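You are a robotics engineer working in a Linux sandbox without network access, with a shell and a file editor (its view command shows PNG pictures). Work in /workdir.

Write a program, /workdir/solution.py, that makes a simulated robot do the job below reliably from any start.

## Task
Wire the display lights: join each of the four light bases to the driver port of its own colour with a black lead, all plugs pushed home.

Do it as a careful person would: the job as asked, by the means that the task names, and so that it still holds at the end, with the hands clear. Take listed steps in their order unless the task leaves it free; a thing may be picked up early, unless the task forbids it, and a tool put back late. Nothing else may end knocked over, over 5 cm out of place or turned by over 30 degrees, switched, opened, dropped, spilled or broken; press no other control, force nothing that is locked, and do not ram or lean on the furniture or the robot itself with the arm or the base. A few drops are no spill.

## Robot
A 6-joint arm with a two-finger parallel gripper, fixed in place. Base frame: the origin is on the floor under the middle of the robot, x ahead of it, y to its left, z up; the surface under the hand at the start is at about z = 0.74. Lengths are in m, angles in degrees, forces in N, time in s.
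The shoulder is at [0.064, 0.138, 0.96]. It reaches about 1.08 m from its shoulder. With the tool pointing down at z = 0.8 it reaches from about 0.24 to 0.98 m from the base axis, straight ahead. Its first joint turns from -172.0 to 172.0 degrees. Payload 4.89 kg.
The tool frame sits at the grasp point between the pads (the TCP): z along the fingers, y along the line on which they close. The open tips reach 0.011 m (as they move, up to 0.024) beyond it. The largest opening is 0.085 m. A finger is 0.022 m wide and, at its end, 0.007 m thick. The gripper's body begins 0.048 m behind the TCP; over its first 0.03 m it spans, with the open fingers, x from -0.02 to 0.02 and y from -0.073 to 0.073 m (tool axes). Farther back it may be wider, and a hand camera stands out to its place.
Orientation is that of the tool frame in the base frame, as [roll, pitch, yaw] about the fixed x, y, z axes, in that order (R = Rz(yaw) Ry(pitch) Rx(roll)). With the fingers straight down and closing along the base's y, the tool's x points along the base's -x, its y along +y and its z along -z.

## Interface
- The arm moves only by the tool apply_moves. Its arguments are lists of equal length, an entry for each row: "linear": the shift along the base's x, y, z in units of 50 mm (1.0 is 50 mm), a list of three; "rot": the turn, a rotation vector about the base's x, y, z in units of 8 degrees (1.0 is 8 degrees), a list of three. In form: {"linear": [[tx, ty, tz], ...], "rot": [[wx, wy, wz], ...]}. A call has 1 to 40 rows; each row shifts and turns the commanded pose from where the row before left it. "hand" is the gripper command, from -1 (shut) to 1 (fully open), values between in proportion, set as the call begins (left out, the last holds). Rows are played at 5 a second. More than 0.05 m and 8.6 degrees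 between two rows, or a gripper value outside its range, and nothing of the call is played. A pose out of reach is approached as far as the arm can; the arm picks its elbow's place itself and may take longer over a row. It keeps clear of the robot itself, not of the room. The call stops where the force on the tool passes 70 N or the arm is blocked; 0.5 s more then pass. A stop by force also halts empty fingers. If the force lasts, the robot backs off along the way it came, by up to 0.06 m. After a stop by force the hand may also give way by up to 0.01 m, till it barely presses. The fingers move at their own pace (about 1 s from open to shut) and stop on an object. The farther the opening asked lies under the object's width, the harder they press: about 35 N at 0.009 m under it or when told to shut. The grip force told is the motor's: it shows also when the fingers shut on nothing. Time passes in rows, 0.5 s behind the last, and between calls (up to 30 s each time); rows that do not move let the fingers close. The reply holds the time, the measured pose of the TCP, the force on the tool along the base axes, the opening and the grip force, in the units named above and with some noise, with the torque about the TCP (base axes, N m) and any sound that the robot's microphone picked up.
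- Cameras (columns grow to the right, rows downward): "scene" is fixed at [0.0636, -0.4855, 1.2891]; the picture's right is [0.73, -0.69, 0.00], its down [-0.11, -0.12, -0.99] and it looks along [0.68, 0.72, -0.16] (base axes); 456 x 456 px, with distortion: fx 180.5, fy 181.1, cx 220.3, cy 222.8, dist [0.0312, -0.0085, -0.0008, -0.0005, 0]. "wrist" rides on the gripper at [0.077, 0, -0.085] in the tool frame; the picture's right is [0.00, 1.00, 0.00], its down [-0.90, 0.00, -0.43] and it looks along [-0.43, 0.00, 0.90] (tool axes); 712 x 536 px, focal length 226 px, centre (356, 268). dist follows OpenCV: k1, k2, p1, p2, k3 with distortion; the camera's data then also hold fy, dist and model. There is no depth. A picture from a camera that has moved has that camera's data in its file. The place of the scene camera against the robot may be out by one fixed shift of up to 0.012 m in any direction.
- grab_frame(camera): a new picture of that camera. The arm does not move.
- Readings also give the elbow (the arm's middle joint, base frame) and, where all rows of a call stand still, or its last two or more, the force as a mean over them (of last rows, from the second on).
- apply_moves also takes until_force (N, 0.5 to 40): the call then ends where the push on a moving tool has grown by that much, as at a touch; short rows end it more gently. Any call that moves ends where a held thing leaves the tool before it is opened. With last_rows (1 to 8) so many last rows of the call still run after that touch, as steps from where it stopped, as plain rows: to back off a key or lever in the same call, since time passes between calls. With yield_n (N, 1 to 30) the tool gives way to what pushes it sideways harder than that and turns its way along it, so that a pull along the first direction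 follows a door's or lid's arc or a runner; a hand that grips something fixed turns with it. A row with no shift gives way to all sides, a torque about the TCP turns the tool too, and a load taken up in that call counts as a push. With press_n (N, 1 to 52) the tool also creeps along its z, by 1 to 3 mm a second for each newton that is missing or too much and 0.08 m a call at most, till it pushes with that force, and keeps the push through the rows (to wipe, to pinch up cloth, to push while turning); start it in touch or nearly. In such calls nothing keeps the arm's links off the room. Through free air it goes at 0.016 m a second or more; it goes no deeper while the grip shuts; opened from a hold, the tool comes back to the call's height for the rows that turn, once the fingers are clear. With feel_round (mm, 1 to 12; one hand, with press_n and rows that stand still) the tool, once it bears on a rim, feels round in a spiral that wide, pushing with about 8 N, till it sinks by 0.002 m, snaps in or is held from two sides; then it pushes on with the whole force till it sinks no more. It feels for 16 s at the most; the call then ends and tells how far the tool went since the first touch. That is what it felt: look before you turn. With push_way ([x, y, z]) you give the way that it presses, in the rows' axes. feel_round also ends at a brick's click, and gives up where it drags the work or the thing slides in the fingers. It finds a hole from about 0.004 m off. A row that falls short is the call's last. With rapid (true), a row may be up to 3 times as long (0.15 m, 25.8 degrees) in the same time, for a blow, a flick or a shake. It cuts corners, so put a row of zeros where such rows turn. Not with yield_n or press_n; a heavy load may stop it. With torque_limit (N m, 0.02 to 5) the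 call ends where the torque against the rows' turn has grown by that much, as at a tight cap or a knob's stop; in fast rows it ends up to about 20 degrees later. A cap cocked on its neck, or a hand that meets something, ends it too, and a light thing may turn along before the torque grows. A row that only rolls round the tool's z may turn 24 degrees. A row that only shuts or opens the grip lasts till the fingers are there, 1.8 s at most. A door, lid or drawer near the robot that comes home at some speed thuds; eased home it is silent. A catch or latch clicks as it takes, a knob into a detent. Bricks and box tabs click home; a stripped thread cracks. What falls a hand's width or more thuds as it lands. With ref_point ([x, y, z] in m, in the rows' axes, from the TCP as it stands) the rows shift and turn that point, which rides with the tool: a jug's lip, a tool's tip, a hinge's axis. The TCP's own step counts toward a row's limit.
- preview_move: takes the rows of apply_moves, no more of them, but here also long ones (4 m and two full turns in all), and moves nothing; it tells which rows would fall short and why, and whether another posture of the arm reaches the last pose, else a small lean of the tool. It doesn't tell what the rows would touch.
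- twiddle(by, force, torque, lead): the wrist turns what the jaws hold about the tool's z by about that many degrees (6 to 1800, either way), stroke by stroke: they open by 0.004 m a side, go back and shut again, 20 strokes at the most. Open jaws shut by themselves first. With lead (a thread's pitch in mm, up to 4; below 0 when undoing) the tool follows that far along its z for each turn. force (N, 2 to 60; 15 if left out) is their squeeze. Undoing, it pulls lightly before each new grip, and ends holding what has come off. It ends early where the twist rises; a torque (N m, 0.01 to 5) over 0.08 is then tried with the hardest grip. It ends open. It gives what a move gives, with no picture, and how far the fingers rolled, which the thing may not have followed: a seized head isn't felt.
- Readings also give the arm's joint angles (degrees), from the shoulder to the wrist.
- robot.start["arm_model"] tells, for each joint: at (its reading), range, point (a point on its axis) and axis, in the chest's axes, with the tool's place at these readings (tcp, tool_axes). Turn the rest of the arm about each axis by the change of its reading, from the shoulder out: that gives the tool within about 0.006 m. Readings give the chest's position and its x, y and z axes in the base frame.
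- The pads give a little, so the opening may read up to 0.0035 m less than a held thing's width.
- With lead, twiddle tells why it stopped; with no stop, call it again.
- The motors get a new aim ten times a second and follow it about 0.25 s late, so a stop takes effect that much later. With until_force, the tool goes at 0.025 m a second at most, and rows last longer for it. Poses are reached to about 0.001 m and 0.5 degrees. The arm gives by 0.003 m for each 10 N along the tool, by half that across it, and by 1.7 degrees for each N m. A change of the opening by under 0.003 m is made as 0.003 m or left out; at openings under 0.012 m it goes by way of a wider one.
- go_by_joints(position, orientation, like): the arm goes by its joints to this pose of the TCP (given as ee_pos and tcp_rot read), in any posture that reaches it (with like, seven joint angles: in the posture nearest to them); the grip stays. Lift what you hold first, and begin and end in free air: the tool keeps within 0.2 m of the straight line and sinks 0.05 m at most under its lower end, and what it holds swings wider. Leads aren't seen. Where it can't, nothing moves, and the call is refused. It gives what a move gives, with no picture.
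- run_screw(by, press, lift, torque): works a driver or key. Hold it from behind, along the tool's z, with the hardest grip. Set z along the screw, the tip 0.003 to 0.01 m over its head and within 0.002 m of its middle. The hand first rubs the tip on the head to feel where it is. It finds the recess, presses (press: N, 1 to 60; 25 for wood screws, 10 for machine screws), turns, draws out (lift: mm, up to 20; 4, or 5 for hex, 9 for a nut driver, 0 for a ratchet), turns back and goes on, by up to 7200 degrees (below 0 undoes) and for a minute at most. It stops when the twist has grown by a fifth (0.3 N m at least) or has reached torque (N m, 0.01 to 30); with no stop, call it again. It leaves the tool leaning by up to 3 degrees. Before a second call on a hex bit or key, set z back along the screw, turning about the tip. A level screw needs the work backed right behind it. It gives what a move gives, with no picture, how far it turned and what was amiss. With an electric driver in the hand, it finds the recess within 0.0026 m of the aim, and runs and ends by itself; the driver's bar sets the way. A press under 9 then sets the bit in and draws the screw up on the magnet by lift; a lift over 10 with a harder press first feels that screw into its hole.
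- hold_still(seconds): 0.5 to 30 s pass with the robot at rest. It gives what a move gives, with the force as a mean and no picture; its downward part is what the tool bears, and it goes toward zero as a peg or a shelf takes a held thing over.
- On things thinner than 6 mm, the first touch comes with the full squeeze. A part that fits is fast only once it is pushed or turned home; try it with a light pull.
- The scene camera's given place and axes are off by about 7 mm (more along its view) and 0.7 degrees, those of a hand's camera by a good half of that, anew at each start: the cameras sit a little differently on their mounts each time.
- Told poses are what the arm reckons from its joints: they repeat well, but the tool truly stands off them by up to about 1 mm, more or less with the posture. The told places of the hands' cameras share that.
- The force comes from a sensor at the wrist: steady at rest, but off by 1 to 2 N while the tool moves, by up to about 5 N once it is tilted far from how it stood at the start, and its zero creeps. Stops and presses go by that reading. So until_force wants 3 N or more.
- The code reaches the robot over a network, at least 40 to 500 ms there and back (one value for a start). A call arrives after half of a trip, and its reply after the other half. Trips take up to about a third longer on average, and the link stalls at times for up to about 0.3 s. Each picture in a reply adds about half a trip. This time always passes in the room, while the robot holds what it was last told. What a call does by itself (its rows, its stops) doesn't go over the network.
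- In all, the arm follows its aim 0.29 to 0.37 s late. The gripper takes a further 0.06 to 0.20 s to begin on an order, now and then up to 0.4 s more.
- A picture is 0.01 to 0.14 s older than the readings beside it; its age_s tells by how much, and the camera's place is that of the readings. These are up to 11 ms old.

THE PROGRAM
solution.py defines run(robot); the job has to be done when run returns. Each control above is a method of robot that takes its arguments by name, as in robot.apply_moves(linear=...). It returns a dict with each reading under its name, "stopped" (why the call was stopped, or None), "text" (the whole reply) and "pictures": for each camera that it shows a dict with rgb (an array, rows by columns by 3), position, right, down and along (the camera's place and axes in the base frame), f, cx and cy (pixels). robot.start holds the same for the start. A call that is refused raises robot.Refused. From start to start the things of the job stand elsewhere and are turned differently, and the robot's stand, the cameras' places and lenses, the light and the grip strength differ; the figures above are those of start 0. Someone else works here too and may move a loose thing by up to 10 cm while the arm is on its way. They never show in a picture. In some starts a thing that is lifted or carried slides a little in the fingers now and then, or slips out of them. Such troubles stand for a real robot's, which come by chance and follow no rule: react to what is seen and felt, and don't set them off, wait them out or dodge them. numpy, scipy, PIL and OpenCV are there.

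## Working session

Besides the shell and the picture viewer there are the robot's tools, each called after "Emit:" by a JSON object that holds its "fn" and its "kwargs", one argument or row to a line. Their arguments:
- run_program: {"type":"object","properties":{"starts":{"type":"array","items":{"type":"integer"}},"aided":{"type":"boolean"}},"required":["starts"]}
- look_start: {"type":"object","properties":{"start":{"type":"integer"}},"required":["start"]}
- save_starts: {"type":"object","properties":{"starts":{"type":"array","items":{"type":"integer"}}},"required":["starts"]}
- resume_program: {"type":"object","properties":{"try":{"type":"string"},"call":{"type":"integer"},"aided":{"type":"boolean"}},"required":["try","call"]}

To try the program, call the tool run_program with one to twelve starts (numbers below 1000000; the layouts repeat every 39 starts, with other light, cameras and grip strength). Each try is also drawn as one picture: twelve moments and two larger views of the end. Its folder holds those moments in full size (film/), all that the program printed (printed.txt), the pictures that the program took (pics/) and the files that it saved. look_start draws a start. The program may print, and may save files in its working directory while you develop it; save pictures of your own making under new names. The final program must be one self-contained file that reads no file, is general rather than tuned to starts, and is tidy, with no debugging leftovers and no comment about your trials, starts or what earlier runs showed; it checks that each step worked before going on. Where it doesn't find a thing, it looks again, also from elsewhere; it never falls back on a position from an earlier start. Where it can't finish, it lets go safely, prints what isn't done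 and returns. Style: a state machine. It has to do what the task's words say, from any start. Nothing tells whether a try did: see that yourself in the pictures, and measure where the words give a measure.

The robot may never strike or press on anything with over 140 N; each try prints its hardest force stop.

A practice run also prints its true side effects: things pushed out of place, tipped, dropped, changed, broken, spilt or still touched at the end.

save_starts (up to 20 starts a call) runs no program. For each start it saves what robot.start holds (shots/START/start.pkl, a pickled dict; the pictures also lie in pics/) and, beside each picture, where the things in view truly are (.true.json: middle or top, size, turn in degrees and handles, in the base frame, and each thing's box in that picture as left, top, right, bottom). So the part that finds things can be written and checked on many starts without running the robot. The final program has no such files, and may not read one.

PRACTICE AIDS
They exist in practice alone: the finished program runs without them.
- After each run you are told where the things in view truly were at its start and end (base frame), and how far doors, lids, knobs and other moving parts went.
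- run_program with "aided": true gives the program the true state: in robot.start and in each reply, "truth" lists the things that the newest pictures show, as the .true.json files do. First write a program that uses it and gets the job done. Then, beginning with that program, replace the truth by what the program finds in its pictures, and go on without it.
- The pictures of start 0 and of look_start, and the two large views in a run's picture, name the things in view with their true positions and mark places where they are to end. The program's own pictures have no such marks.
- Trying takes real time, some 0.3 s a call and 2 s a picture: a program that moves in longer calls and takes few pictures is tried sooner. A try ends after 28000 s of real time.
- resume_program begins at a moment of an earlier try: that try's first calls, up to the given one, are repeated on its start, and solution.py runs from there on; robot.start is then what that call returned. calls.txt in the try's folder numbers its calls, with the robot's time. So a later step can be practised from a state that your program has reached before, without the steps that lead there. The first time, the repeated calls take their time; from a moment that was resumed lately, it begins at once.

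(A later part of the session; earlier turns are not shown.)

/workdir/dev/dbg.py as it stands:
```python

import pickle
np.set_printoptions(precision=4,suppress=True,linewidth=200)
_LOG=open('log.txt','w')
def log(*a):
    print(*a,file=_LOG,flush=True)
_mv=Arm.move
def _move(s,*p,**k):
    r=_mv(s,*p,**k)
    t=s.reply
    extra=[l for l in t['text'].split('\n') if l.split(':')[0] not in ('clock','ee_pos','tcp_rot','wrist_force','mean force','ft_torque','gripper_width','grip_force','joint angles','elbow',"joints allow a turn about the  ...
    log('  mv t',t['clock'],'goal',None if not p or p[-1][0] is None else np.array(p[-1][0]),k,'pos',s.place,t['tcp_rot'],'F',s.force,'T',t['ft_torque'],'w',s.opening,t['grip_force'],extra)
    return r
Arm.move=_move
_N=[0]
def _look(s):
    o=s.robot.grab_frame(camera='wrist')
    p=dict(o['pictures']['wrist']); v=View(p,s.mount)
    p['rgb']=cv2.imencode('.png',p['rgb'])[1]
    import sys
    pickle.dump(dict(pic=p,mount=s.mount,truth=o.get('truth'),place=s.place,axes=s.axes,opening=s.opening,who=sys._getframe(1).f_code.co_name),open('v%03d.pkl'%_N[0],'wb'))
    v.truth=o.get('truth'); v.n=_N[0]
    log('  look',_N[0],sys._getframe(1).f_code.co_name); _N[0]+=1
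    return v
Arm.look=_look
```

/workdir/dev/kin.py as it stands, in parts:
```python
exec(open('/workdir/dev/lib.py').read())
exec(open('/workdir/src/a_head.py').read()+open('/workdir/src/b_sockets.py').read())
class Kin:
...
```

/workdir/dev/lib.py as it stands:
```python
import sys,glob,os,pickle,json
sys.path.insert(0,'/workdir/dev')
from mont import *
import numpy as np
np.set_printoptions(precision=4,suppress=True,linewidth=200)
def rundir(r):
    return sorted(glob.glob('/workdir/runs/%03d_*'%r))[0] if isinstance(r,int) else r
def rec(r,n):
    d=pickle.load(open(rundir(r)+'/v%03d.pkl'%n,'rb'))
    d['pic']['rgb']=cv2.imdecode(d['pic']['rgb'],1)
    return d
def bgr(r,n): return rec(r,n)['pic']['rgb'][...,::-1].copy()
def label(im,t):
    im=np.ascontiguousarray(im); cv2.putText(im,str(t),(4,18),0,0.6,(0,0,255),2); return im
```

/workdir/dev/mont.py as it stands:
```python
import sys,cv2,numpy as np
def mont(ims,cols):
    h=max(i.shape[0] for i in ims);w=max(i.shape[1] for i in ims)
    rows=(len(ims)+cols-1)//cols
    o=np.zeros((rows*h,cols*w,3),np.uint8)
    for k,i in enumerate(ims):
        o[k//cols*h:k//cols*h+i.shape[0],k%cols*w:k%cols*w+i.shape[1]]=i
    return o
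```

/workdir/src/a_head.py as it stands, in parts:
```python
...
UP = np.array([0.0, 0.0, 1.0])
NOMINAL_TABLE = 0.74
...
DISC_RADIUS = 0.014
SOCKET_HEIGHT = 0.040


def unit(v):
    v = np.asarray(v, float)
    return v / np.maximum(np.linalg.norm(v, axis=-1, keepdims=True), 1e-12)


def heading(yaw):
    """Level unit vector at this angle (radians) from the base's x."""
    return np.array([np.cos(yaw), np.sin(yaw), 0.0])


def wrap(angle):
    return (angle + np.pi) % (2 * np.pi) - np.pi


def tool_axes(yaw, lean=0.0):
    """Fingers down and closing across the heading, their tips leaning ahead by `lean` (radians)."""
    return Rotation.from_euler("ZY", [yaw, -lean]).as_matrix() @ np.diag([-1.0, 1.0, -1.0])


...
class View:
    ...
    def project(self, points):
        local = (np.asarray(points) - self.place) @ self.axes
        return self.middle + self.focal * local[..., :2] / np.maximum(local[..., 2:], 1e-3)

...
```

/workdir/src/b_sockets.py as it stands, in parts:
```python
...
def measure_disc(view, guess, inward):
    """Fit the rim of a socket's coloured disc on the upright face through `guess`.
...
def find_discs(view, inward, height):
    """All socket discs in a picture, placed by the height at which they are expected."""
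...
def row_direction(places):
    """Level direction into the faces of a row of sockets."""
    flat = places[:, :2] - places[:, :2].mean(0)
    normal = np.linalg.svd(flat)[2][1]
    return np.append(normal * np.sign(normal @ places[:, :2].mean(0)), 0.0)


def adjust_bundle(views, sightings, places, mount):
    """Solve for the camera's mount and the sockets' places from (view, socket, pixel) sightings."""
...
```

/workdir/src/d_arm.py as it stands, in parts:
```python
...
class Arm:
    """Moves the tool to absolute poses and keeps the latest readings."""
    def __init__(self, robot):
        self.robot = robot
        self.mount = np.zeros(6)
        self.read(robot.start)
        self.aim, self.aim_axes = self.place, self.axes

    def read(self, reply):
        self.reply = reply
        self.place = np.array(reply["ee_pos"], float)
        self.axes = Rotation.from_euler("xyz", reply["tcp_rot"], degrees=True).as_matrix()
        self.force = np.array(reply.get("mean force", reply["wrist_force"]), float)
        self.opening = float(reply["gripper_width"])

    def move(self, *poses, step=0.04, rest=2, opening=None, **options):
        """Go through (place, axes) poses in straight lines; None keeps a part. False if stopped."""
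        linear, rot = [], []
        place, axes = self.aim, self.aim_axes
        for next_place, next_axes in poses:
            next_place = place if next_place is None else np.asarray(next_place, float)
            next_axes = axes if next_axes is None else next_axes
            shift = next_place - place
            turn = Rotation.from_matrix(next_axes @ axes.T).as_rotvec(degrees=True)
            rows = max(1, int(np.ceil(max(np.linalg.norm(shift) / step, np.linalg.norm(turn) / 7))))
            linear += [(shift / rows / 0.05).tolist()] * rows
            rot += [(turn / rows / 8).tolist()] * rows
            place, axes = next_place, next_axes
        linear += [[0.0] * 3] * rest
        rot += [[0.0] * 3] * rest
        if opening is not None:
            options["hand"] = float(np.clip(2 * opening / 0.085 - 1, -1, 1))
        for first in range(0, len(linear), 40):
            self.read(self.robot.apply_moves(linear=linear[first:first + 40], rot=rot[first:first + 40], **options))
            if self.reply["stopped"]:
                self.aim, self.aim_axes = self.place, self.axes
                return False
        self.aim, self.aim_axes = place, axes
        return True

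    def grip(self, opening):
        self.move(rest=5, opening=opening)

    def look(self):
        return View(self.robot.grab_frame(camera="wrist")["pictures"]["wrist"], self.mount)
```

```bash
cd /workdir; python3 - <<'E'
s=open('src/d_arm.py').read()
s=s.replace('''        self.aim, self.aim_axes = self.place, self.axes

    def read(''','''        self.aim, self.aim_axes = self.place, self.axes
        self.model = robot.start["arm_model"]
        self.chest = np.array(robot.start["chest position"], float)

    def joint_pose(self, angles):
        place, axes = np.array(self.model["tcp"], float), np.array(self.model["tool_axes"], float).T
        for joint, angle in reversed(list(zip(JOINTS, angles))):
            turn = unit(self.model["axis"][joint]) * np.radians(angle - self.model["at"][joint])
            turn, pivot = Rotation.from_rotvec(turn).as_matrix(), np.array(self.model["point"][joint])
            place, axes = pivot + turn @ (place - pivot), turn @ axes
        return place + self.chest, axes

    def reaches(self, place, axes):
        """Whether the arm gets to this pose with its elbow still a little bent."""
        def misfit(angles):
            at, turned = self.joint_pose(angles)
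            return np.concatenate([at - place, 0.2 * (turned - axes).ravel()])

        low, high = np.array([self.model["range"][joint] for joint in JOINTS], float).T
        low, high = low + [2, 2, 20, 2, 2, 2], high - 2
        swing = np.degrees(np.arctan2(place[1], place[0])) - 8
        roll = np.degrees(wrap(np.radians(swing) - yaw_of(axes)))
        first = np.clip([swing, 45, 70, 130, 90, roll], low + 1, high - 1)
        return least_squares(misfit, first, bounds=(low, high), ftol=1e-4, max_nfev=40).cost < 1e-6

    def read(''')
s+='''    def look_at(self, target, distance, yaw=0.0, lean=0.0):
        """A picture centred on `target`, with the tool leaning more where the reach demands it."""
        for more in np.radians(np.arange(0, 61, 7.5)):
            axes = tool_axes(yaw, lean + more)
            place = target - axes @ (CAMERA_PLACE + distance * CAMERA_AXIS)
            place[2] = max(place[2], self.table + SAFE_HEIGHT)
            if self.reaches(place, axes):
                break
        self.move((place, axes), opening=FULL_OPENING)
        return self.look()

'''
s=s.replace("        self.mount = np.zeros(6)\n","        self.mount = np.zeros(6)\n        self.table = NOMINAL_TABLE\n")
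s=s.replace("opening / 0.085","opening / FULL_OPENING")
open('src/d_arm.py','w').write(s)
s=open('src/a_head.py').read()
s=s.replace('''SOCKET_HEIGHT = 0.040
''','''SOCKET_HEIGHT = 0.040
PLUG_RADIUS = 0.006
PLUG_HALF = 0.014          # half the length of a plug's body
PIN_LENGTH = 0.010
BOOT_LENGTH = 0.010
CORD_RADIUS = 0.002

# The robot (m, tool axes).
JOINTS = (0, 1, 3, 4, 5, 6)
FULL_OPENING = 0.085
PAD_HEEL = np.array([0.011, 0.0, 0.0232])      # the lowest corner of leaning, nearly shut fingers
CAMERA_PLACE = np.array([0.077, 0.0, -0.085])
CAMERA_AXIS = np.array([-0.428, 0.0, 0.904])
SAFE_HEIGHT = 0.115        # of the TCP over the table: clear of the boxes and the cords
''')
s=s.replace('''def tool_axes(''','''def yaw_of(axes):
    """The heading across which the fingers close."""
    return float(np.arctan2(-axes[0, 1], axes[1, 1]))


def tool_axes(''')
open('src/a_head.py','w').write(s)
E
cat > dev/cal.py <<'E'

def survey(arm):
    inward=heading(0); h=NOMINAL_TABLE+SOCKET_HEIGHT
    arm.move(([0.6,0.14,1.0],tool_axes(0,np.radians(35))),opening=0.085)
    v=arm.look()
    discs=find_discs(v,inward,h)
    log('discs',len(discs))
    discs.sort(key=lambda d:d['place'][1])
    places=np.array([d['place'] for d in discs])
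    inward=row_direction(places); across=np.cross(UP,inward); yaw=np.arctan2(inward[1],inward[0])
    mid=places.mean(0)
    views=[v]; S=[(v,k,v.project(p)) for k,p in enumerate(places)]
    for side,turn,lean,dist in [(0,0,25,0.26),(-0.17,25,30,0.22),(-0.15,-20,0,0.2),(0,0,0,0.17),(0.15,20,0,0.2),(0.17,-25,30,0.22)]:
        v=arm.look_at(mid+side*across+0.02*UP,dist,yaw+np.radians(turn),np.radians(lean))
        views.append(v);n=0
        for k,p in enumerate(places):
            d=measure_disc(v,p,inward)
            if d: S.append((v,k,v.project(d['place'])));n+=1
        arm.mount,places,e=adjust_bundle(views,S,places,arm.mount)
        log('cal',n,arm.mount,e)
    log('SOCK',places.tolist())
    return places,row_direction(places)
E
cat src/a_head.py src/b_sockets.py src/d_arm.py dev/dbg.py dev/cal.py > solution.py; cat >> solution.py <<'E'
def overview(arm,mid):
    T=[]
    for side in (-0.23,0,0.23):
        v=arm.look_at(np.array([mid[0]-0.10,mid[1]+side,arm.table]),0.29,0,np.radians(-20))
        T.append(v.truth)
    t=max(T,key=len)
    if len(t)<12: t=arm.robot.grab_frame(camera='scene')['truth']
    if len(t)<12:
        t=arm.look_at(np.array([mid[0]-0.10,mid[1],arm.table]),0.45,0,0).truth
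    log('TRUTH',[(x['centre'],x['yaw'],x['tilt']) for x in t if x['name']=='lead plug'])
    return [[t[k+1],t[k+2]] for k in range(0,12,3)]
def closeup(arm,c,yaw):
    a=heading(yaw);b=np.cross(UP,a)
    arm.look_at(c+0.03*a+0.05*b,0.2,yaw,np.radians(-5))
    arm.look_at(c+0.03*a-0.05*b,0.2,yaw,np.radians(-5))
    return arm.look_at(c+0.02*a,0.22,yaw,np.radians(20))
def run(robot):
    arm=Arm(robot)
    S,inward=survey(arm)
    arm.table=S[:,2].mean()-SOCKET_HEIGHT
    mid=S.mean(0)
    L=overview(arm,mid)
    order=sorted(range(4),key=lambda k:L[k][0]['centre'][1]+L[k][1]['centre'][1])
    for k,pair in zip(order,[(0,2),(1,4),(3,6),(5,7)]):
        ends=sorted(range(2),key=lambda e:L[k][e]['centre'][1])
        jobs=list(zip(ends,pair))
        jobs.sort(key=lambda j:np.linalg.norm(np.array(L[k][1-j[0]]['centre'])-S[j[1]]))
        for e,si in jobs:
            t=L[k][e]; s=S[si]
            c=np.array(t['centre']); yaw=wrap(np.radians(t['yaw']+90)); log('PICK',t,si)
            v=closeup(arm,c,yaw)
            t=min([x for x in v.truth if x['name']=='lead plug'],key=lambda x:np.linalg.norm(np.array(x['centre'])-c))
            if np.linalg.norm(np.array(t['centre'])-c)>0.003: log('MOVED',t)
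            c=np.array(t['centre']); yaw=wrap(np.radians(t['yaw']+90)); c[2]=arm.table+0.006
            for lean in np.radians([20,24,28,32]):
                R=tool_axes(yaw,lean); R0=tool_axes(0,lean)
                g=c-0.012*heading(yaw)-0.006*UP-R@PAD_HEEL
                if arm.reaches(g,R) and arm.reaches(s-0.021*inward-0.005*UP-R0@PAD_HEEL,R0): break
            log('lean',np.degrees(lean))
            arm.move((g-0.07*R[:,2],R),opening=0.02)
            arm.move((g-0.006*R[:,2],R),step=0.01,until_force=6,rest=0)
            arm.move((g+0.003*R[:,2],R),step=0.0007,until_force=4,rest=0)
            touch=(arm.place+arm.axes@PAD_HEEL)[2]; log('touch',round(1000*(touch-arm.table),1))
            arm.move((arm.place+0.0012*UP,R))
            arm.grip(0.0); arm.look()
            c[2]=min(touch,arm.table+0.001)+0.006
            hold=arm.axes.T@(c-arm.place); hold[1]=0
            log('HOLD',hold,arm.opening,arm.reply['grip_force'])
            up=0.065*UP
            hov=s-(0.024+0.012)*inward-R0@hold
            ok=arm.move((arm.aim+up,R),(hov+0.03*UP,R0),step=0.015)
            arm.look()
            arm.move((hov,R0),(hov+0.008*inward,R0),step=0.008)
            arm.look()
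            err=arm.aim-arm.place
            arm.move((arm.aim+err,None))
            arm.move((arm.aim+0.024*inward,None),step=0.001,until_force=35,rest=0)
            log('PUSH',round(1000*((arm.place+arm.axes@hold-s)@inward+0.014),1),'snap' in arm.reply['text'],arm.force)
            arm.move((arm.place-0.001*inward,R0)); arm.look()
            arm.grip(0.022)
            arm.move((arm.place+0.09*UP,None))
            L=overview(arm,mid)
E
```

```text
(no output)
```

Emit:
{"fn": "run_program", "kwargs": {
  "starts": [3,7,11,27],
  "aided": true
}}

```text
start 3: the program ran to its end; ended at 370 s after 244 calls; force stops 1, the hardest at 70 N; side effects: none; picture: runs/007_start3/film.png
truly, at the start (base frame, m): black lead middle [0.617, 0.412, 0.742]; lead plug middle [0.73, 0.468, 0.746], turned -93.0 degrees; lead plug middle [0.723, 0.344, 0.746], turned -93.0 degrees; black lead middle [0.655, 0.207, 0.743]; lead plug middle [0.73, 0.304, 0.746], turned -67.0 degrees; lead plug middle [0.782, 0.192, 0.746], turned -72.0 degrees; black lead middle [0.708, 0.192, 0.742]; lead plug middle [0.815, 0.258, 0.746], turned -88.0 degrees; lead plug middle [0.82, 0.134, 0.746], turned -88.0 degrees; black lead middle [0.69, 0.035, 0.742]; lead plug middle [0.81, 0.072, 0.746], turned -102.0 degrees; lead plug middle [0.783, -0.049, 0.746], turned -102.0 degrees
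truly, at the end (base frame, m): black lead middle [0.705, 0.476, 0.751]; lead plug middle [0.856, 0.54, 0.779], turned -90.0 degrees; lead plug middle [0.73, 0.334, 0.746], turned -125.0 degrees; black lead middle [0.753, 0.326, 0.762]; lead plug middle [0.856, 0.42, 0.779], turned -91.0 degrees; lead plug middle [0.855, 0.229, 0.779], turned -90.0 degrees; black lead middle [0.755, 0.176, 0.758]; lead plug middle [0.856, 0.271, 0.78], turned -90.0 degrees; lead plug middle [0.856, 0.08, 0.78], turned -90.0 degrees; black lead middle [0.76, 0.074, 0.757]; lead plug middle [0.855, 0.187, 0.779], turned -91.0 degrees

start 7: the program ran to its end; ended at 386 s after 244 calls; force stops 0; side effects: none; picture: runs/007_start7/film.png
truly, at the start (base frame, m): black lead middle [0.568, 0.337, 0.742]; lead plug middle [0.67, 0.41, 0.746], turned -84.0 degrees; lead plug middle [0.682, 0.286, 0.746], turned -84.0 degrees; black lead middle [0.646, 0.196, 0.742]; lead plug middle [0.769, 0.223, 0.746], turned -107.0 degrees; lead plug middle [0.733, 0.105, 0.746], turned -107.0 degrees; black lead middle [0.641, 0.093, 0.743]; lead plug middle [0.731, 0.165, 0.746], turned -81.0 degrees; lead plug middle [0.751, 0.043, 0.746], turned -81.0 degrees; black lead middle [0.533, -0.069, 0.742]; lead plug middle [0.615, 0.027, 0.746], turned -70.0 degrees; lead plug middle [0.657, -0.09, 0.746], turned -70.0 degrees
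truly, at the end (base frame, m): black lead middle [0.71, 0.376, 0.757]; lead plug middle [0.805, 0.49, 0.779], turned -91.0 degrees; lead plug middle [0.805, 0.263, 0.779], turned -90.0 degrees; black lead middle [0.718, 0.217, 0.746]; lead plug middle [0.792, 0.366, 0.746], turned -64.0 degrees; lead plug middle [0.798, 0.182, 0.749], turned -50.0 degrees; black lead middle [0.717, 0.123, 0.765]; lead plug middle [0.805, 0.221, 0.78], turned -90.0 degrees; lead plug middle [0.806, 0.03, 0.78], turned -90.0 degrees; black lead middle [0.712, 0.03, 0.76]; lead plug middle [0.806, 0.137, 0.78], turned -89.0 degrees

start 11: the program ran to its end; ended at 418 s after 244 calls; force stops 0; side effects: none; picture: runs/007_start11/film.png
truly, at the start (base frame, m): black lead middle [0.709, 0.491, 0.742]; lead plug middle [0.814, 0.559, 0.746], turned -87.0 degrees; lead plug middle [0.821, 0.435, 0.746], turned -87.0 degrees; black lead middle [0.675, 0.318, 0.742]; lead plug middle [0.8, 0.33, 0.746], turned -114.0 degrees; lead plug middle [0.749, 0.217, 0.746], turned -114.0 degrees; black lead middle [0.687, 0.093, 0.743]; lead plug middle [0.782, 0.175, 0.746], turned -78.0 degrees; lead plug middle [0.807, 0.053, 0.746], turned -80.0 degrees; black lead middle [0.696, 0.074, 0.742]; lead plug middle [0.803, 0.008, 0.746], turned -91.0 degrees
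truly, at the end (base frame, m): black lead middle [0.76, 0.378, 0.758]; lead plug middle [0.856, 0.49, 0.779], turned -90.0 degrees; lead plug middle [0.856, 0.263, 0.779], turned -90.0 degrees; black lead middle [0.755, 0.274, 0.758]; lead plug middle [0.856, 0.37, 0.78], turned -90.0 degrees; lead plug middle [0.855, 0.179, 0.779], turned -90.0 degrees; black lead middle [0.754, 0.125, 0.758]; lead plug middle [0.856, 0.221, 0.78], turned -90.0 degrees; lead plug middle [0.856, 0.03, 0.779], turned -90.0 degrees; black lead middle [0.76, 0.024, 0.758]; lead plug middle [0.856, 0.137, 0.78], turned -90.0 degrees

start 27: the program ran to its end; ended at 479 s after 244 calls; force stops 1, the hardest at 81 N; side effects: none; picture: runs/007_start27/film.png
truly, at the start (base frame, m): black lead middle [0.593, 0.302, 0.742]; lead plug middle [0.709, 0.349, 0.746], turned -97.0 degrees; lead plug middle [0.693, 0.226, 0.746], turned -97.0 degrees; black lead middle [0.529, 0.087, 0.742]; lead plug middle [0.615, 0.172, 0.746], turned -76.0 degrees; lead plug middle [0.656, 0.056, 0.746], turned -78.0 degrees; black lead middle [0.547, 0.067, 0.743]; lead plug middle [0.657, 0.123, 0.746], turned -94.0 degrees; lead plug middle [0.654, -0.001, 0.746], turned -92.0 degrees; black lead middle [0.553, -0.168, 0.742]; lead plug middle [0.644, -0.081, 0.746], turned -76.0 degrees; lead plug middle [0.674, -0.202, 0.746], turned -76.0 degrees
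truly, at the end (base frame, m): black lead middle [0.66, 0.326, 0.758]; lead plug middle [0.756, 0.44, 0.779], turned -90.0 degrees; lead plug middle [0.756, 0.213, 0.779], turned -90.0 degrees; black lead middle [0.655, 0.224, 0.76]; lead plug middle [0.756, 0.32, 0.78], turned -90.0 degrees; lead plug middle [0.754, 0.128, 0.781], turned -88.0 degrees; black lead middle [0.654, 0.076, 0.759]; lead plug middle [0.756, 0.171, 0.779], turned -90.0 degrees; lead plug middle [0.756, -0.02, 0.78], turned -90.0 degrees; black lead middle [0.717, 0.026, 0.788]; lead plug middle [0.755, 0.088, 0.78], turned -94.0 degrees
```

```bash
cd /workdir; for d in $(ls -d runs/* | tail -4); do echo $d; grep -E "^cal" $d/log.txt | tail -1; grep -E "^(touch|HOLD|PUSH|MOVED|lean)" $d/log.txt | tr '\n' ' ' | sed 's/lean/\nlean/g'; echo; done
```

```text
runs/007_start11
cal 8 [ 0.0011 -0.0032 -0.001  -0.004   0.0024 -0.0027] 0.11525668354835149

lean 20.0 touch 0.3 HOLD [-0.0014  0.      0.0228] 0.0115 40.1 PUSH 2.2 True [-24.7  -4.4   1.5] 
lean 20.0 touch 0.4 HOLD [-0.0028  0.      0.0232] 0.0115 39.6 PUSH 2.4 True [-24.9  -1.8   1.7] 
lean 20.0 touch 0.5 HOLD [-0.0024  0.      0.0225] 0.0115 39.6 PUSH 1.4 True [-26.3  -3.1   2.7] 
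lean 20.0 touch 0.4 HOLD [-0.0031  0.      0.023 ] 0.0115 40.1 PUSH 1.4 True [-28.   -4.7   2.7] 
lean 20.0 touch 0.4 HOLD [-0.0016  0.      0.0226] 0.0115 39.9 PUSH 3.7 True [-19.6  -2.2  -2.1] 
lean 20.0 touch 0.3 HOLD [-0.0027  0.      0.0231] 0.0115 39.4 PUSH 2.0 True [-24.9  -6.5   2.6] 
lean 20.0 touch 0.2 HOLD [-0.0024  0.      0.0231] 0.0115 39.6 PUSH 1.4 True [-27.4  -7.4   0.6] 
lean 20.0 touch 0.5 HOLD [-0.0033  0.      0.0233] 0.0115 40.1 PUSH 0.8 True [-28.8  -6.1   3.6] 
runs/007_start27
cal 8 [-0.0032  0.0008  0.0003  0.0032  0.0052  0.0052] 0.09567286063274374

lean 20.0 touch 1.0 HOLD [-0.0032  0.      0.0231] 0.0115 39.1 PUSH 3.1 True [-25.6   1.4   2.5] 
lean 20.0 touch 1.1 HOLD [-0.0009  0.      0.0224] 0.0115 39.1 PUSH 3.2 True [-22.    0.9  -0.2] 
lean 20.0 touch 0.9 HOLD [-0.0014  0.      0.0225] 0.0115 38.3 PUSH 3.4 True [-22.7   0.5  -1. ] 
lean 20.0 touch 1.2 HOLD [-0.0015  0.      0.0225] 0.0115 39.0 PUSH 2.6 True [-25.4   2.    2. ] 
lean 20.0 touch 1.0 HOLD [-0.0014  0.      0.0225] 0.0115 38.8 PUSH 2.2 True [-25.4  -7.    3.5] 
lean 20.0 touch 0.8 HOLD [-0.0033  0.      0.0235] 0.0115 38.7 PUSH 2.6 True [-23.   -1.2  -1.3] 
lean 20.0 touch 0.9 HOLD [-0.0019  0.      0.0228] 0.0115 39.2 PUSH 3.1 True [-25.5   0.    2.8] 
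lean 20.0 touch 0.9 HOLD [-0.0018  0.      0.0226] 0.0115 38.7 PUSH 2.0 True [-25.2  -3.    1.7] 
runs/007_start3
cal 8 [ 0.0016 -0.0046  0.0087  0.0021 -0.0065 -0.0025] 0.12281597854880519

lean 20.0 touch 1.3 HOLD [-0.0009  0.      0.0225] 0.0115 32.6 PUSH 1.8 True [-26.1   2.7   0.1] 
lean 20.0 touch 1.0 HOLD [-0.0016  0.      0.0225] 0.0115 33.2 PUSH 2.3 True [-27.7   0.9   3.5] 
lean 20.0 touch 0.9 HOLD [-0.0016  0.      0.0228] 0.0115 32.6 PUSH 3.4 True [-22.6   0.7   2.2] 
lean 20.0 touch 1.2 HOLD [-0.0015  0.      0.0225] 0.0115 33.1 PUSH 3.2 True [-25.4   1.9   3.3] 
lean 20.0 touch 4.2 HOLD [-0.0018  0.      0.0258] 0.0111 32.3 PUSH 0.6 True [-26.6   1.2   4.8] 
lean 20.0 touch 1.2 HOLD [-0.0031  0.      0.0231] 0.0111 32.8 PUSH 1.6 True [-27.5  -2.8   3.6] 
lean 20.0 touch 4.4 HOLD [-0.0002  0.      0.0297] 0.0 23.3 PUSH 5.7 False [-11.7  -2.1   2.6] 
lean 20.0 touch 1.0 HOLD [-0.0028  0.      0.0232] 0.0115 32.9 PUSH 2.3 True [-23.7  -2.5   1.6] 
runs/007_start7
cal 8 [-0.0031  0.0005 -0.0088  0.0004 -0.0033  0.0021] 0.08181876547085253

lean 20.0 touch 0.5 HOLD [-0.0025  0.      0.0231] 0.0115 26.0 PUSH 2.4 True [-22.9   0.3   2. ] 
lean 20.0 touch 0.3 HOLD [-0.003   0.      0.0233] 0.0115 25.4 PUSH 3.5 True [-21.1  -2.8   0.6] 
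lean 20.0 touch 0.6 HOLD [-0.0035  0.      0.0231] 0.0115 25.7 PUSH 3.4 True [-20.7  -1.1   1.2] 
lean 20.0 touch 0.5 HOLD [-0.0016  0.      0.0226] 0.0115 25.9 PUSH 3.4 True [-21.   -1.6   0.8] 
lean 20.0 touch 1.5 HOLD [-0.0016  0.      0.024 ] 0.0111 25.8 PUSH 0.2 False [-0.8  0.3  1.5] 
lean 20.0 touch 0.6 HOLD [-0.0025  0.      0.0228] 0.0115 25.9 PUSH 5.6 False [-18.4   0.9  18.7] 
lean 20.0 touch 0.5 HOLD [-0.0026  0.      0.0228] 0.0111 25.5 PUSH 2.0 True [-25.   -2.6   2.4] 
lean 20.0 touch 0.5 HOLD [-0.0029  0.      0.0232] 0.0115 26.0 PUSH 1.8 True [-24.5  -6.2   2.5] 
```

```bash
cd /workdir; sh(){ sed "s/the force on the tool changed by.*got//; s/ T \[[^]]*\]//; s/'step'/s/; s/'until_force'/uf/; s/'rest'/r/" | cut -c1-330; }
echo == 3; grep -n "passed\|passes\|blocked\|left\|thud" runs/007_start*/log.txt | sh
echo == 7; awk '/^PICK/{n++} n==5||n==6' runs/007_start7/log.txt | grep -v "look\|TRUTH" | sh | head -32
```

```text
== 3
runs/007_start27/log.txt:192:  mv t 303.1 goal [0.7479 0.1289 0.8894] {} pos [0.7339 0.1231 0.8369] [-178.7, 15.4, -179.2] F [-18.19  -9.75 -68.73] w 0.0183 0.0 ['stops so far: 1, the hardest at 81 N', 'stopped in row 5: the force on the tool passed its limit at 81 N (the readings are from after the stop); the commanded pose is 
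runs/007_start3/log.txt:247:  mv t 300.6 goal None {r: 5, 'opening': 0.0} pos [0.7125 0.3438 0.7738] [179.8, 20.3, 177.0] F [-1.21  0.18  4.15] w 0.0 23.3 ['stops so far: 1, the hardest at 70 N', 'stopped in row 1: the force on the tool passed its limit at 70 N (the readings are from after the stop); the commanded pose is now th
runs/007_start3/log.txt:250:  mv t 301.7 goal [0.8238 0.3113 0.8369] {s: 0.015} pos [0.7126 0.3442 0.8023] [179.8, 20.4, 177.0] F [0.5 0.6 0.7] w 0.0 26.7 ['stops so far: 1, the hardest at 70 N', 'stopped in row 3: the held thing left the tool; the commanded pose is now the measured one']
runs/007_start7/log.txt:187:  mv t 234.8 goal [0.8078 0.1784 0.8029] {s: 0.001, uf: 35, r: 0} pos [0.7966 0.1783 0.8022] [-179.9, 20.1, 179.9] F [-0.8  0.3  1.5] w 0.0 20.9 ['stopped in row 14: the held thing left the tool; the commanded pose is now the measured one']
runs/007_start7/log.txt:216:  mv t 269.4 goal [0.7743 0.3698 0.8309] {s: 0.015} pos [0.768  0.2635 0.8235] [-177.9, 19.9, 177.4] F [ 1.6 -8.8 -3. ] w 0.0044 25.9 ['stopped in row 11: the held thing left the tool; the commanded pose is now the measured one']
== 7
PICK {'name': 'lead plug', 'centre': [0.733, 0.105, 0.746], 'size': [0.012, 0.012, 0.048], 'yaw': -107.0, 'tilt': 90, 'foot_top_z': [0.74, 0.752]} 3
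  mv t 208.8 goal [0.7761 0.1441 0.8555] {'opening': 0.085} pos [0.7758 0.1431 0.8559] [-179.9, -4.7, 162.9] F [-0.3  -0.55 -0.12] w 0.0853 0.1 []
  mv t 210.8 goal [0.7469 0.0485 0.8555] {'opening': 0.085} pos [0.7469 0.0479 0.8557] [-179.9, -4.7, 162.9] F [-0.53 -0.32 -0.09] w 0.0853 0.1 []
  mv t 212.9 goal [0.6995 0.1153 0.8555] {'opening': 0.085} pos [0.6993 0.1143 0.8554] [-179.9, 20.1, 163.0] F [-0.56  0.32  0.86] w 0.0853 0.0 []
lean 20.0
  mv t 214.5 goal [0.7009 0.1148 0.8318] {'opening': 0.02} pos [0.7005 0.1137 0.8326] [-179.9, 20.1, 162.9] F [-0.38  0.41  0.99] w 0.0208 0.2 []
  mv t 217.8 goal [0.7219 0.1084 0.7717] {s: 0.01, uf: 6, r: 0} pos [0.7217 0.108  0.7723] [180.0, 20.2, 162.9] F [0.5 1.2 3.1] w 0.0208 0.4 []
  mv t 220.7 goal [0.7248 0.1075 0.7632] {s: 0.0007, uf: 4, r: 0} pos [0.7238 0.107  0.7676] [180.0, 20.1, 162.9] F [0.  0.8 3.1] w 0.0208 0.6 ["stopped in row 11: "]
touch 1.5
  mv t 222.0 goal [0.7238 0.107  0.7688] {} pos [0.723  0.1065 0.7683] [180.0, 20.1, 162.9] F [0.32 1.01 2.23] w 0.0208 0.8 []
  mv t 224.1 goal None {r: 5, 'opening': 0.0} pos [0.7233 0.1068 0.7694] [179.9, 20.3, 162.9] F [0.82 1.09 3.3 ] w 0.0111 25.8 []
HOLD [-0.0016  0.      0.024 ] 0.0111 25.8
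  mv t 227.7 goal [0.7745 0.1786 0.8325] {s: 0.015} pos [0.7732 0.1786 0.8318] [-179.9, 20.2, 179.9] F [-0.58  0.23  0.57] w 0.0111 26.6 []
  mv t 230.1 goal [0.7825 0.1786 0.8025] {s: 0.008} pos [0.7811 0.1787 0.802 ] [-179.9, 20.2, 179.9] F [-1.06  0.38  0.86] w 0.0111 25.3 []
  mv t 231.6 goal [0.7838 0.1784 0.8029] {} pos [0.7812 0.1787 0.8021] [-179.9, 20.0, -180.0] F [-5.8   0.46  1.57] w 0.0111 25.5 []
  mv t 234.8 goal [0.8078 0.1784 0.8029] {s: 0.001, uf: 35, r: 0} pos [0.7966 0.1783 0.8022] [-179.9, 20.1, 179.9] F [-0.8  0.3  1.5] w 0.0 20.9 ['stopped in row 14: the held thing left the tool; the commanded pose is now the measured one']
PUSH 0.2 False [-0.8  0.3  1.5]
  mv t 236.2 goal [0.7956 0.1783 0.8022] {} pos [0.7952 0.1785 0.8022] [-179.9, 20.2, 179.9] F [-0.73  0.24  0.99] w 0.0 21.2 []
  mv t 238.7 goal None {r: 5, 'opening': 0.022} pos [0.7952 0.1785 0.8022] [-179.9, 20.2, 179.9] F [-0.67  0.24  0.96] w 0.0221 0.0 []
  mv t 240.4 goal [0.7952 0.1785 0.8922] {} pos [0.7951 0.1785 0.8921] [-179.9, 20.2, 179.9] F [-0.61  0.47  0.87] w 0.0221 0.0 []
  mv t 242.8 goal [ 0.7365 -0.0303  0.9231] {'opening': 0.085} pos [ 0.7365 -0.0297  0.9233] [179.9, -19.8, 179.9] F [-0.5  -0.8  -0.28] w 0.0853 0.0 []
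  mv t 245.3 goal [0.7365 0.1997 0.9231] {'opening': 0.085} pos [0.7362 0.1998 0.9229] [179.9, -19.8, 179.9] F [ 0.03 -0.41 -0.27] w 0.0853 0.0 []
  mv t 248.0 goal [0.7365 0.4297 0.9231] {'opening': 0.085} pos [0.7361 0.4298 0.9227] [179.9, -19.8, 179.9] F [-0.32 -0.42  0.11] w 0.0853 0.0 []
PICK {'name': 'lead plug', 'centre': [0.77, 0.224, 0.746], 'size': [0.012, 0.012, 0.048], 'yaw': -94.0, 'tilt': 90, 'foot_top_z': [0.74, 0.752]} 6
  mv t 250.4 goal [0.8032 0.2718 0.8555] {'opening': 0.085} pos [0.8025 0.2709 0.8547] [180.0, -4.8, 176.1] F [ 0.16 -0.38 -0.2 ] w 0.0853 0.2 []
  mv t 252.3 goal [0.7962 0.172  0.8555] {'opening': 0.085} pos [0.7961 0.1714 0.8555] [180.0, -4.8, 176.1] F [-0.32 -0.51 -0.39] w 0.0853 0.0 []
  mv t 254.5 goal [0.735  0.2264 0.8555] {'opening': 0.085} pos [0.7342 0.2259 0.8555] [-180.0, 19.9, 176.1] F [-0.71  0.4   1.15] w 0.0853 0.1 []
lean 20.0
  mv t 256.6 goal [0.7365 0.2263 0.8318] {'opening': 0.02} pos [0.7361 0.2257 0.8314] [-180.0, 19.8, 176.1] F [-0.52  0.59  0.91] w 0.0195 0.0 []
  mv t 259.9 goal [0.7584 0.2248 0.7717] {s: 0.01, uf: 6, r: 0} pos [0.7583 0.2241 0.7714] [-180.0, 19.8, 176.1] F [-0.4  0.2  0.8] w 0.0195 0.0 []
  mv t 262.6 goal [0.7614 0.2246 0.7632] {s: 0.0007, uf: 4, r: 0} pos [0.7598 0.2241 0.7666] [-180.0, 19.8, 176.1] F [-0.9  0.7  0.9] w 0.0195 0.1 ["stopped in row 10: "]
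touch 0.6
```

```bash
cd /workdir; cat > dev/sh.sh <<'E'
#!/bin/bash
sed "s/the force on the tool changed by.*got//; s/ T \[[^]]*\]//; s/'step'/s/; s/'until_force'/uf/; s/'rest'/r/; s/'opening'/o/; s/'stops so far[^']*',\? \?//; s/; the commanded pose[^']*//" | cut -c1-${1:-220}
E
chmod +x dev/sh.sh
sed -n 180,193p runs/007_start27/log.txt | dev/sh.sh; echo; sed -n 236,250p runs/007_start3/log.txt | dev/sh.sh; echo;  awk '/^PICK/{n++} n==5||n==6' runs/007_start7/log.txt | grep "look" | tr '\n' ' '
```

```text
  look 53 run
HOLD [-0.0014  0.      0.0225] 0.0115 38.8
  mv t 283.2 goal [0.7243 0.1288 0.8305] {s: 0.015} pos [0.7245 0.1253 0.8291] [-179.7, 20.1, -179.7] F [ 0.56 -9.04 -3.01] w 0.0115 38.4 []
  look 54 run
  mv t 286.4 goal [0.7323 0.1288 0.8005] {s: 0.008} pos [0.7322 0.1272 0.7997] [-179.8, 20.1, -179.7] F [-0.29 -6.24 -1.16] w 0.0115 38.2 []
  look 55 run
  mv t 288.7 goal [0.7323 0.1304 0.8014] {} pos [0.7328 0.128  0.8003] [-179.7, 20.1, -179.7] F [-0.56 -7.51 -1.48] w 0.0115 38.9 []
  mv t 294.8 goal [0.7563 0.1304 0.8014] {s: 0.001, uf: 35, r: 0} pos [0.7489 0.1292 0.8005] [-179.8, 18.7, -179.5] F [-25.4  -7.    3.5] w 0.0115 39.1 ['heard: snap']
PUSH 2.2 True [-25.4  -7.    3.5]
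  mv t 296.4 goal [0.7479 0.1292 0.8005] {} pos [0.7482 0.1292 0.7999] [179.9, 20.0, -179.4] F [-3.55 -1.7   0.78] w 0.0115 38.7 []
  look 56 run
  mv t 300.4 goal None {r: 5, o: 0.022} pos [0.7479 0.1289 0.7994] [179.7, 19.8, -179.1] F [-1.08  0.88 -2.38] w 0.0223 0.1 []
  mv t 303.1 goal [0.7479 0.1289 0.8894] {} pos [0.7339 0.1231 0.8369] [-178.7, 15.4, -179.2] F [-18.19  -9.75 -68.73] w 0.0183 0.0 ['stopped in row 5: the force on the tool passed its limit at 81 N (the readings are fro
  mv t 305.9 goal [ 0.6856 -0.0801  0.9224] {o: 0.085} pos [ 0.6837 -0.0814  0.9219] [-179.9, -19.7, 179.9] F [-0.67 -0.11  0.07] w 0.0849 0.0 []

  look 70 look_at
  mv t 289.5 goal [0.7501 0.2925 0.8541] {o: 0.085} pos [0.751  0.2917 0.8538] [-179.9, -5.0, 177.0] F [ 0.08 -0.1  -0.3 ] w 0.0851 0.1 []
  look 71 look_at
  mv t 291.5 goal [0.688  0.3458 0.8541] {o: 0.085} pos [0.6887 0.3449 0.8541] [-179.8, 19.8, 177.1] F [0.24 0.12 1.1 ] w 0.0851 0.1 []
  look 72 look_at
lean 20.0
  mv t 293.0 goal [0.6895 0.3458 0.8304] {o: 0.02} pos [0.6906 0.3449 0.8299] [180.0, 20.0, 177.0] F [0.38 0.5  0.69] w 0.02 0.0 []
  mv t 296.2 goal [0.7114 0.3446 0.7703] {s: 0.01, uf: 6, r: 0} pos [0.7122 0.3436 0.7704] [179.9, 20.0, 177.0] F [-0.1  0.3  2.1] w 0.02 0.1 []
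  mv t 298.2 goal [0.7144 0.3444 0.7618] {s: 0.0007, uf: 4, r: 0} pos [0.7128 0.3437 0.769 ] [179.9, 20.0, 177.0] F [-0.1  0.3  2.2] w 0.02 0.0 ["stopped in row 7: "]
touch 4.4
  mv t 299.5 goal [0.7128 0.3437 0.7702] {} pos [0.7127 0.3437 0.7692] [180.0, 20.0, 177.0] F [0.09 0.29 1.27] w 0.02 0.1 []
  mv t 300.6 goal None {r: 5, o: 0.0} pos [0.7125 0.3438 0.7738] [179.8, 20.3, 177.0] F [-1.21  0.18  4.15] w 0.0 23.3 ['stopped in row 1: the force on the tool passed its limit at 70 N (the readings are from after the s
  look 73 run
HOLD [-0.0002  0.      0.0297] 0.0 23.3
  mv t 301.7 goal [0.8238 0.3113 0.8369] {s: 0.015} pos [0.7126 0.3442 0.8023] [179.8, 20.4, 177.0] F [0.5 0.6 0.7] w 0.0 26.7 ['stopped in row 3: the held thing left the tool']

  look 50 look_at   look 51 look_at   look 52 look_at   look 53 run   look 54 run   look 55 run   look 56 run   look 57 look_at   look 58 look_at   look 59 look_at   look 60 look_at   look 61 look_at   look 62 look_at   look 63 run   look 64 run   look 65 run   look 66 run   look 67 look_at   look 68 look_at   look 69 look_at 
```

```bash
cd /workdir; python3 -c "
exec(open('dev/lib.py').read())
f=lambda r,n:label(cv2.resize(bgr('runs/007_start%d'%r,n)[:450],None,fx=0.68,fy=0.68,interpolation=cv2.INTER_AREA),(r,n))
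cv2.imwrite('dev/v.png',mont([f(27,48),f(27,54),f(27,58),f(7,52),f(7,53),f(7,55),f(3,70),f(3,72),f(3,73),f(7,58),f(7,68),f(11,88)],3))
"
```

```text
(no output)
```

View /workdir/dev/v.png

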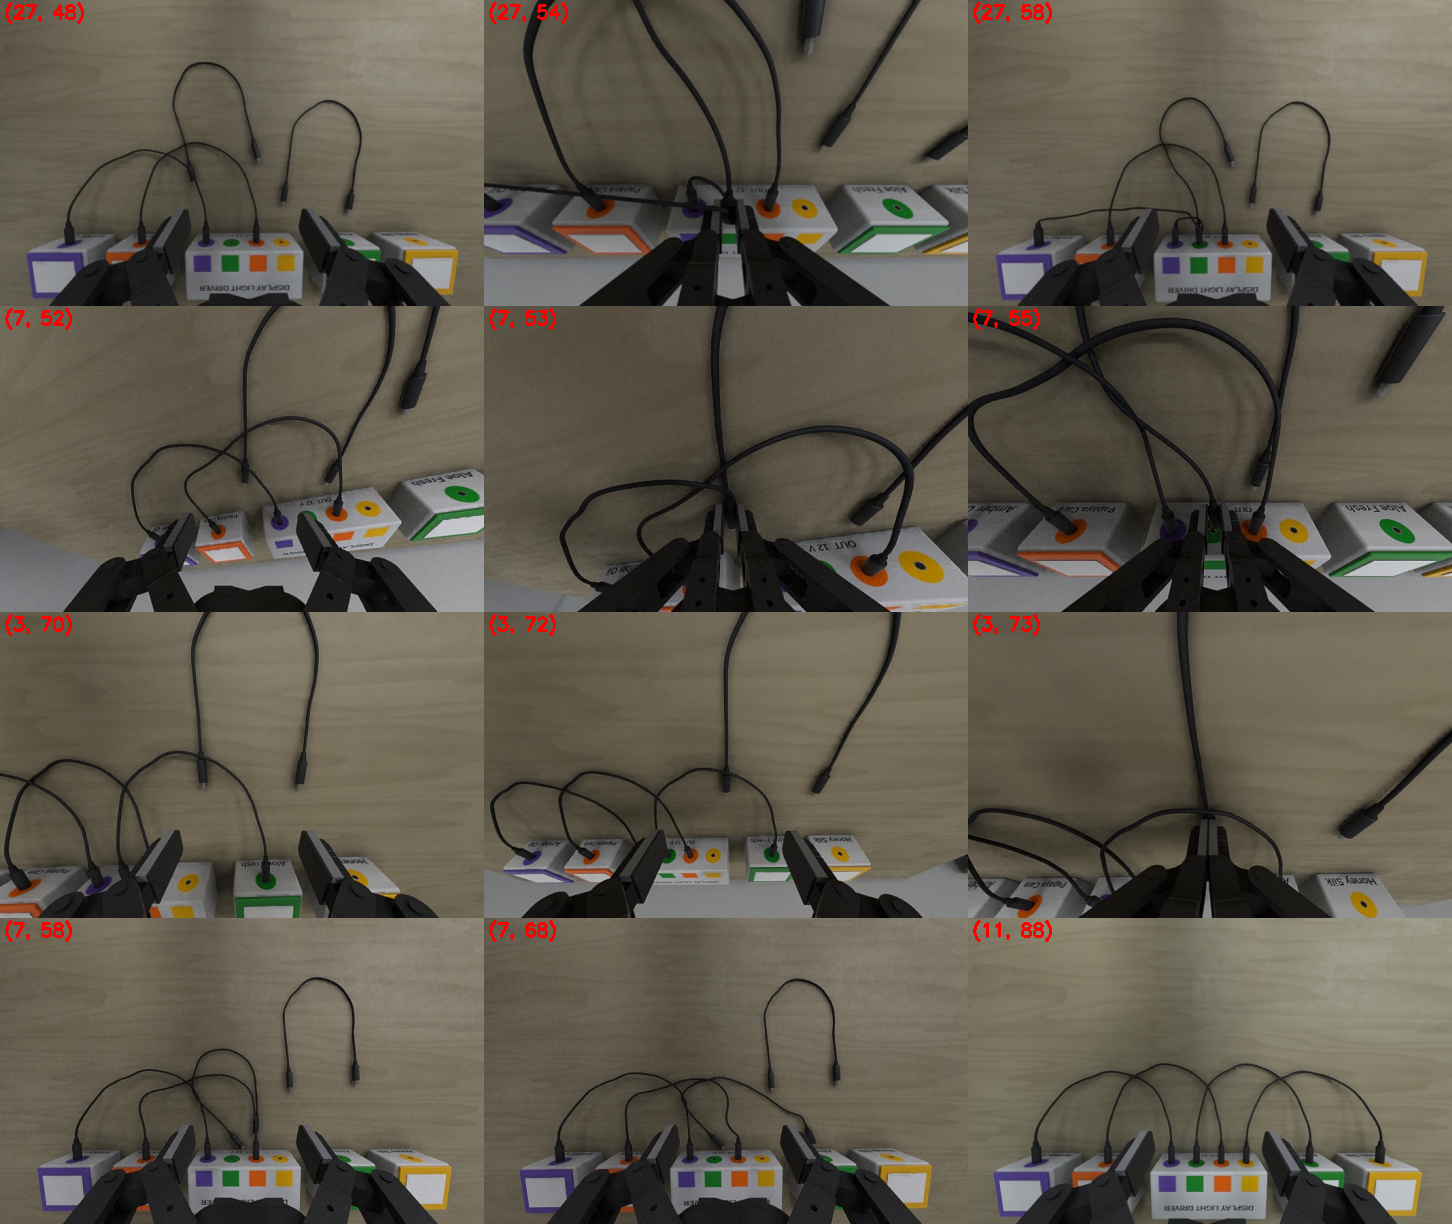

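```bash
cd /workdir; cat > dev/tr.py <<'E'
import sys,ast,numpy as np
for r in sys.argv[1:]:
    print(r)
    prev=None
    for l in open(r+'/log.txt'):
        if l.startswith('SOCK'): S=np.array(ast.literal_eval(l[5:]));o=S.mean(0);print(' face',o.round(3))
        if l.startswith('TRUTH'):
            T=ast.literal_eval(l[6:])
            f=lambda t:'(%d,%d,%d|%d%s)'%((t[0][0]-o[0])*1000,(t[0][1]-o[1])*1000,round((t[0][2]-.74)*1000),(t[1]+270)%360-180,'' if abs(t[2]-90)<3 else ' tilt%d'%t[2])
            if prev is None: print(' ',' '.join(f(t) for t in T))
            else: print('  ',' '.join('%d:%s->%s'%(k,f(a),f(b)) for k,(a,b) in enumerate(zip(prev,T)) if np.linalg.norm(np.array(a[0])-b[0])>0.002 or abs(a[1]-b[1])>3))
            prev=T
E
python3 dev/tr.py runs/007_start{3,7,11,27}
```

```text
runs/007_start3
 face [0.87  0.248 0.779]
  (-140,219,6|-3) (-147,95,6|-3) (-140,55,6|23) (-88,-56,6|18) (-55,9,6|2) (-50,-114,6|2) (-60,-176,6|-12) (-87,-297,6|-12)
   7:(-87,-297,6|-12)->(-15,-288,39|0 tilt94)
   6:(-60,-175,6|-12)->(-15,-61,39|-1 tilt94)
   4:(-55,9,6|2)->(-14,22,40|0)
   3:(-88,-56,6|18)->(-85,-58,6|27) 5:(-50,-114,6|3)->(-14,-168,40|0)
   3:(-85,-58,6|27)->(-14,-20,39|0 tilt93)
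   2:(-140,56,6|21)->(-14,171,39|-1 tilt94)
   1:(-147,95,6|-3)->(-139,95,6|3)
   0:(-140,219,6|-3)->(-14,291,39|0) 1:(-139,95,6|3)->(-140,85,6|-35)
runs/007_start7
 face [0.82 0.2  0.78]
  (-150,210,6|6) (-138,86,6|6) (-51,23,6|-17) (-87,-94,6|-17) (-89,-34,6|9) (-69,-156,6|9) (-205,-172,6|20) (-163,-289,6|20)
   7:(-163,-289,6|20)->(-14,-289,40|0)
   6:(-205,-172,6|20)->(-14,-62,40|0)
   5:(-69,-156,6|9)->(-14,-169,40|0)
   4:(-89,-34,6|11)->(-14,21,40|0)
   2:(-51,23,6|-17)->(-50,24,6|-4) 3:(-87,-94,6|-17)->(-21,-13,7|39 tilt85)
   2:(-50,24,6|-4)->(-28,166,6|26) 3:(-21,-13,7|39 tilt85)->(-22,-17,9|40 tilt76)
   0:(-150,210,6|6)->(-146,213,6|29) 1:(-138,86,6|6)->(-15,63,39|0 tilt93)
   0:(-146,213,6|29)->(-15,290,39|-1 tilt93)
runs/007_start11
 face [0.869 0.201 0.781]
  (-55,358,6|3) (-48,234,6|3) (-69,129,6|-24) (-120,16,6|-24) (-87,-25,6|12) (-62,-147,6|10) (-63,-68,6|-3) (-66,-192,6|-1)
   6:(-63,-68,6|-3)->(-13,-63,40|0)
   7:(-66,-193,6|0)->(-14,-290,39|0 tilt93)
   5:(-62,-147,6|11)->(-13,-170,39|0)
   4:(-87,-25,6|12)->(-13,20,40|0)
   2:(-69,129,6|-24)->(-66,129,6|2) 3:(-120,16,6|-24)->(-14,-21,39|0 tilt93)
   2:(-66,129,6|2)->(-13,169,40|0)
   0:(-55,358,6|3)->(-13,289,39|0)
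   1:(-48,233,6|5)->(-13,62,39|0)
runs/007_start27
 face [0.769 0.15  0.78 ]
  (-60,199,6|-7) (-76,76,6|-7) (-154,22,6|14) (-113,-93,6|12) (-112,-26,6|-4) (-115,-150,6|-2) (-125,-230,6|14) (-95,-351,6|14)
   6:(-125,-230,6|14)->(-125,-228,6|7) 7:(-95,-351,6|14)->(-13,-289,40|0)
   6:(-125,-228,6|7)->(-13,-62,40|0)
   4:(-112,-26,6|-4)->(-109,-24,6|11) 5:(-115,-149,6|-2)->(-13,-169,40|0)
   4:(-109,-24,6|11)->(-13,21,39|0)
   2:(-154,22,6|14)->(-151,31,6|19) 3:(-114,-93,6|12)->(-15,-21,41|2) 6:(-13,-62,40|0)->(-14,-61,40|-4) 7:(-13,-289,40|0)->(-14,-288,40|-4)
   2:(-151,31,6|19)->(-13,170,40|0)
   1:(-76,76,6|-7)->(-13,63,39|0)
   0:(-60,200,6|-7)->(-13,290,39|0)
```

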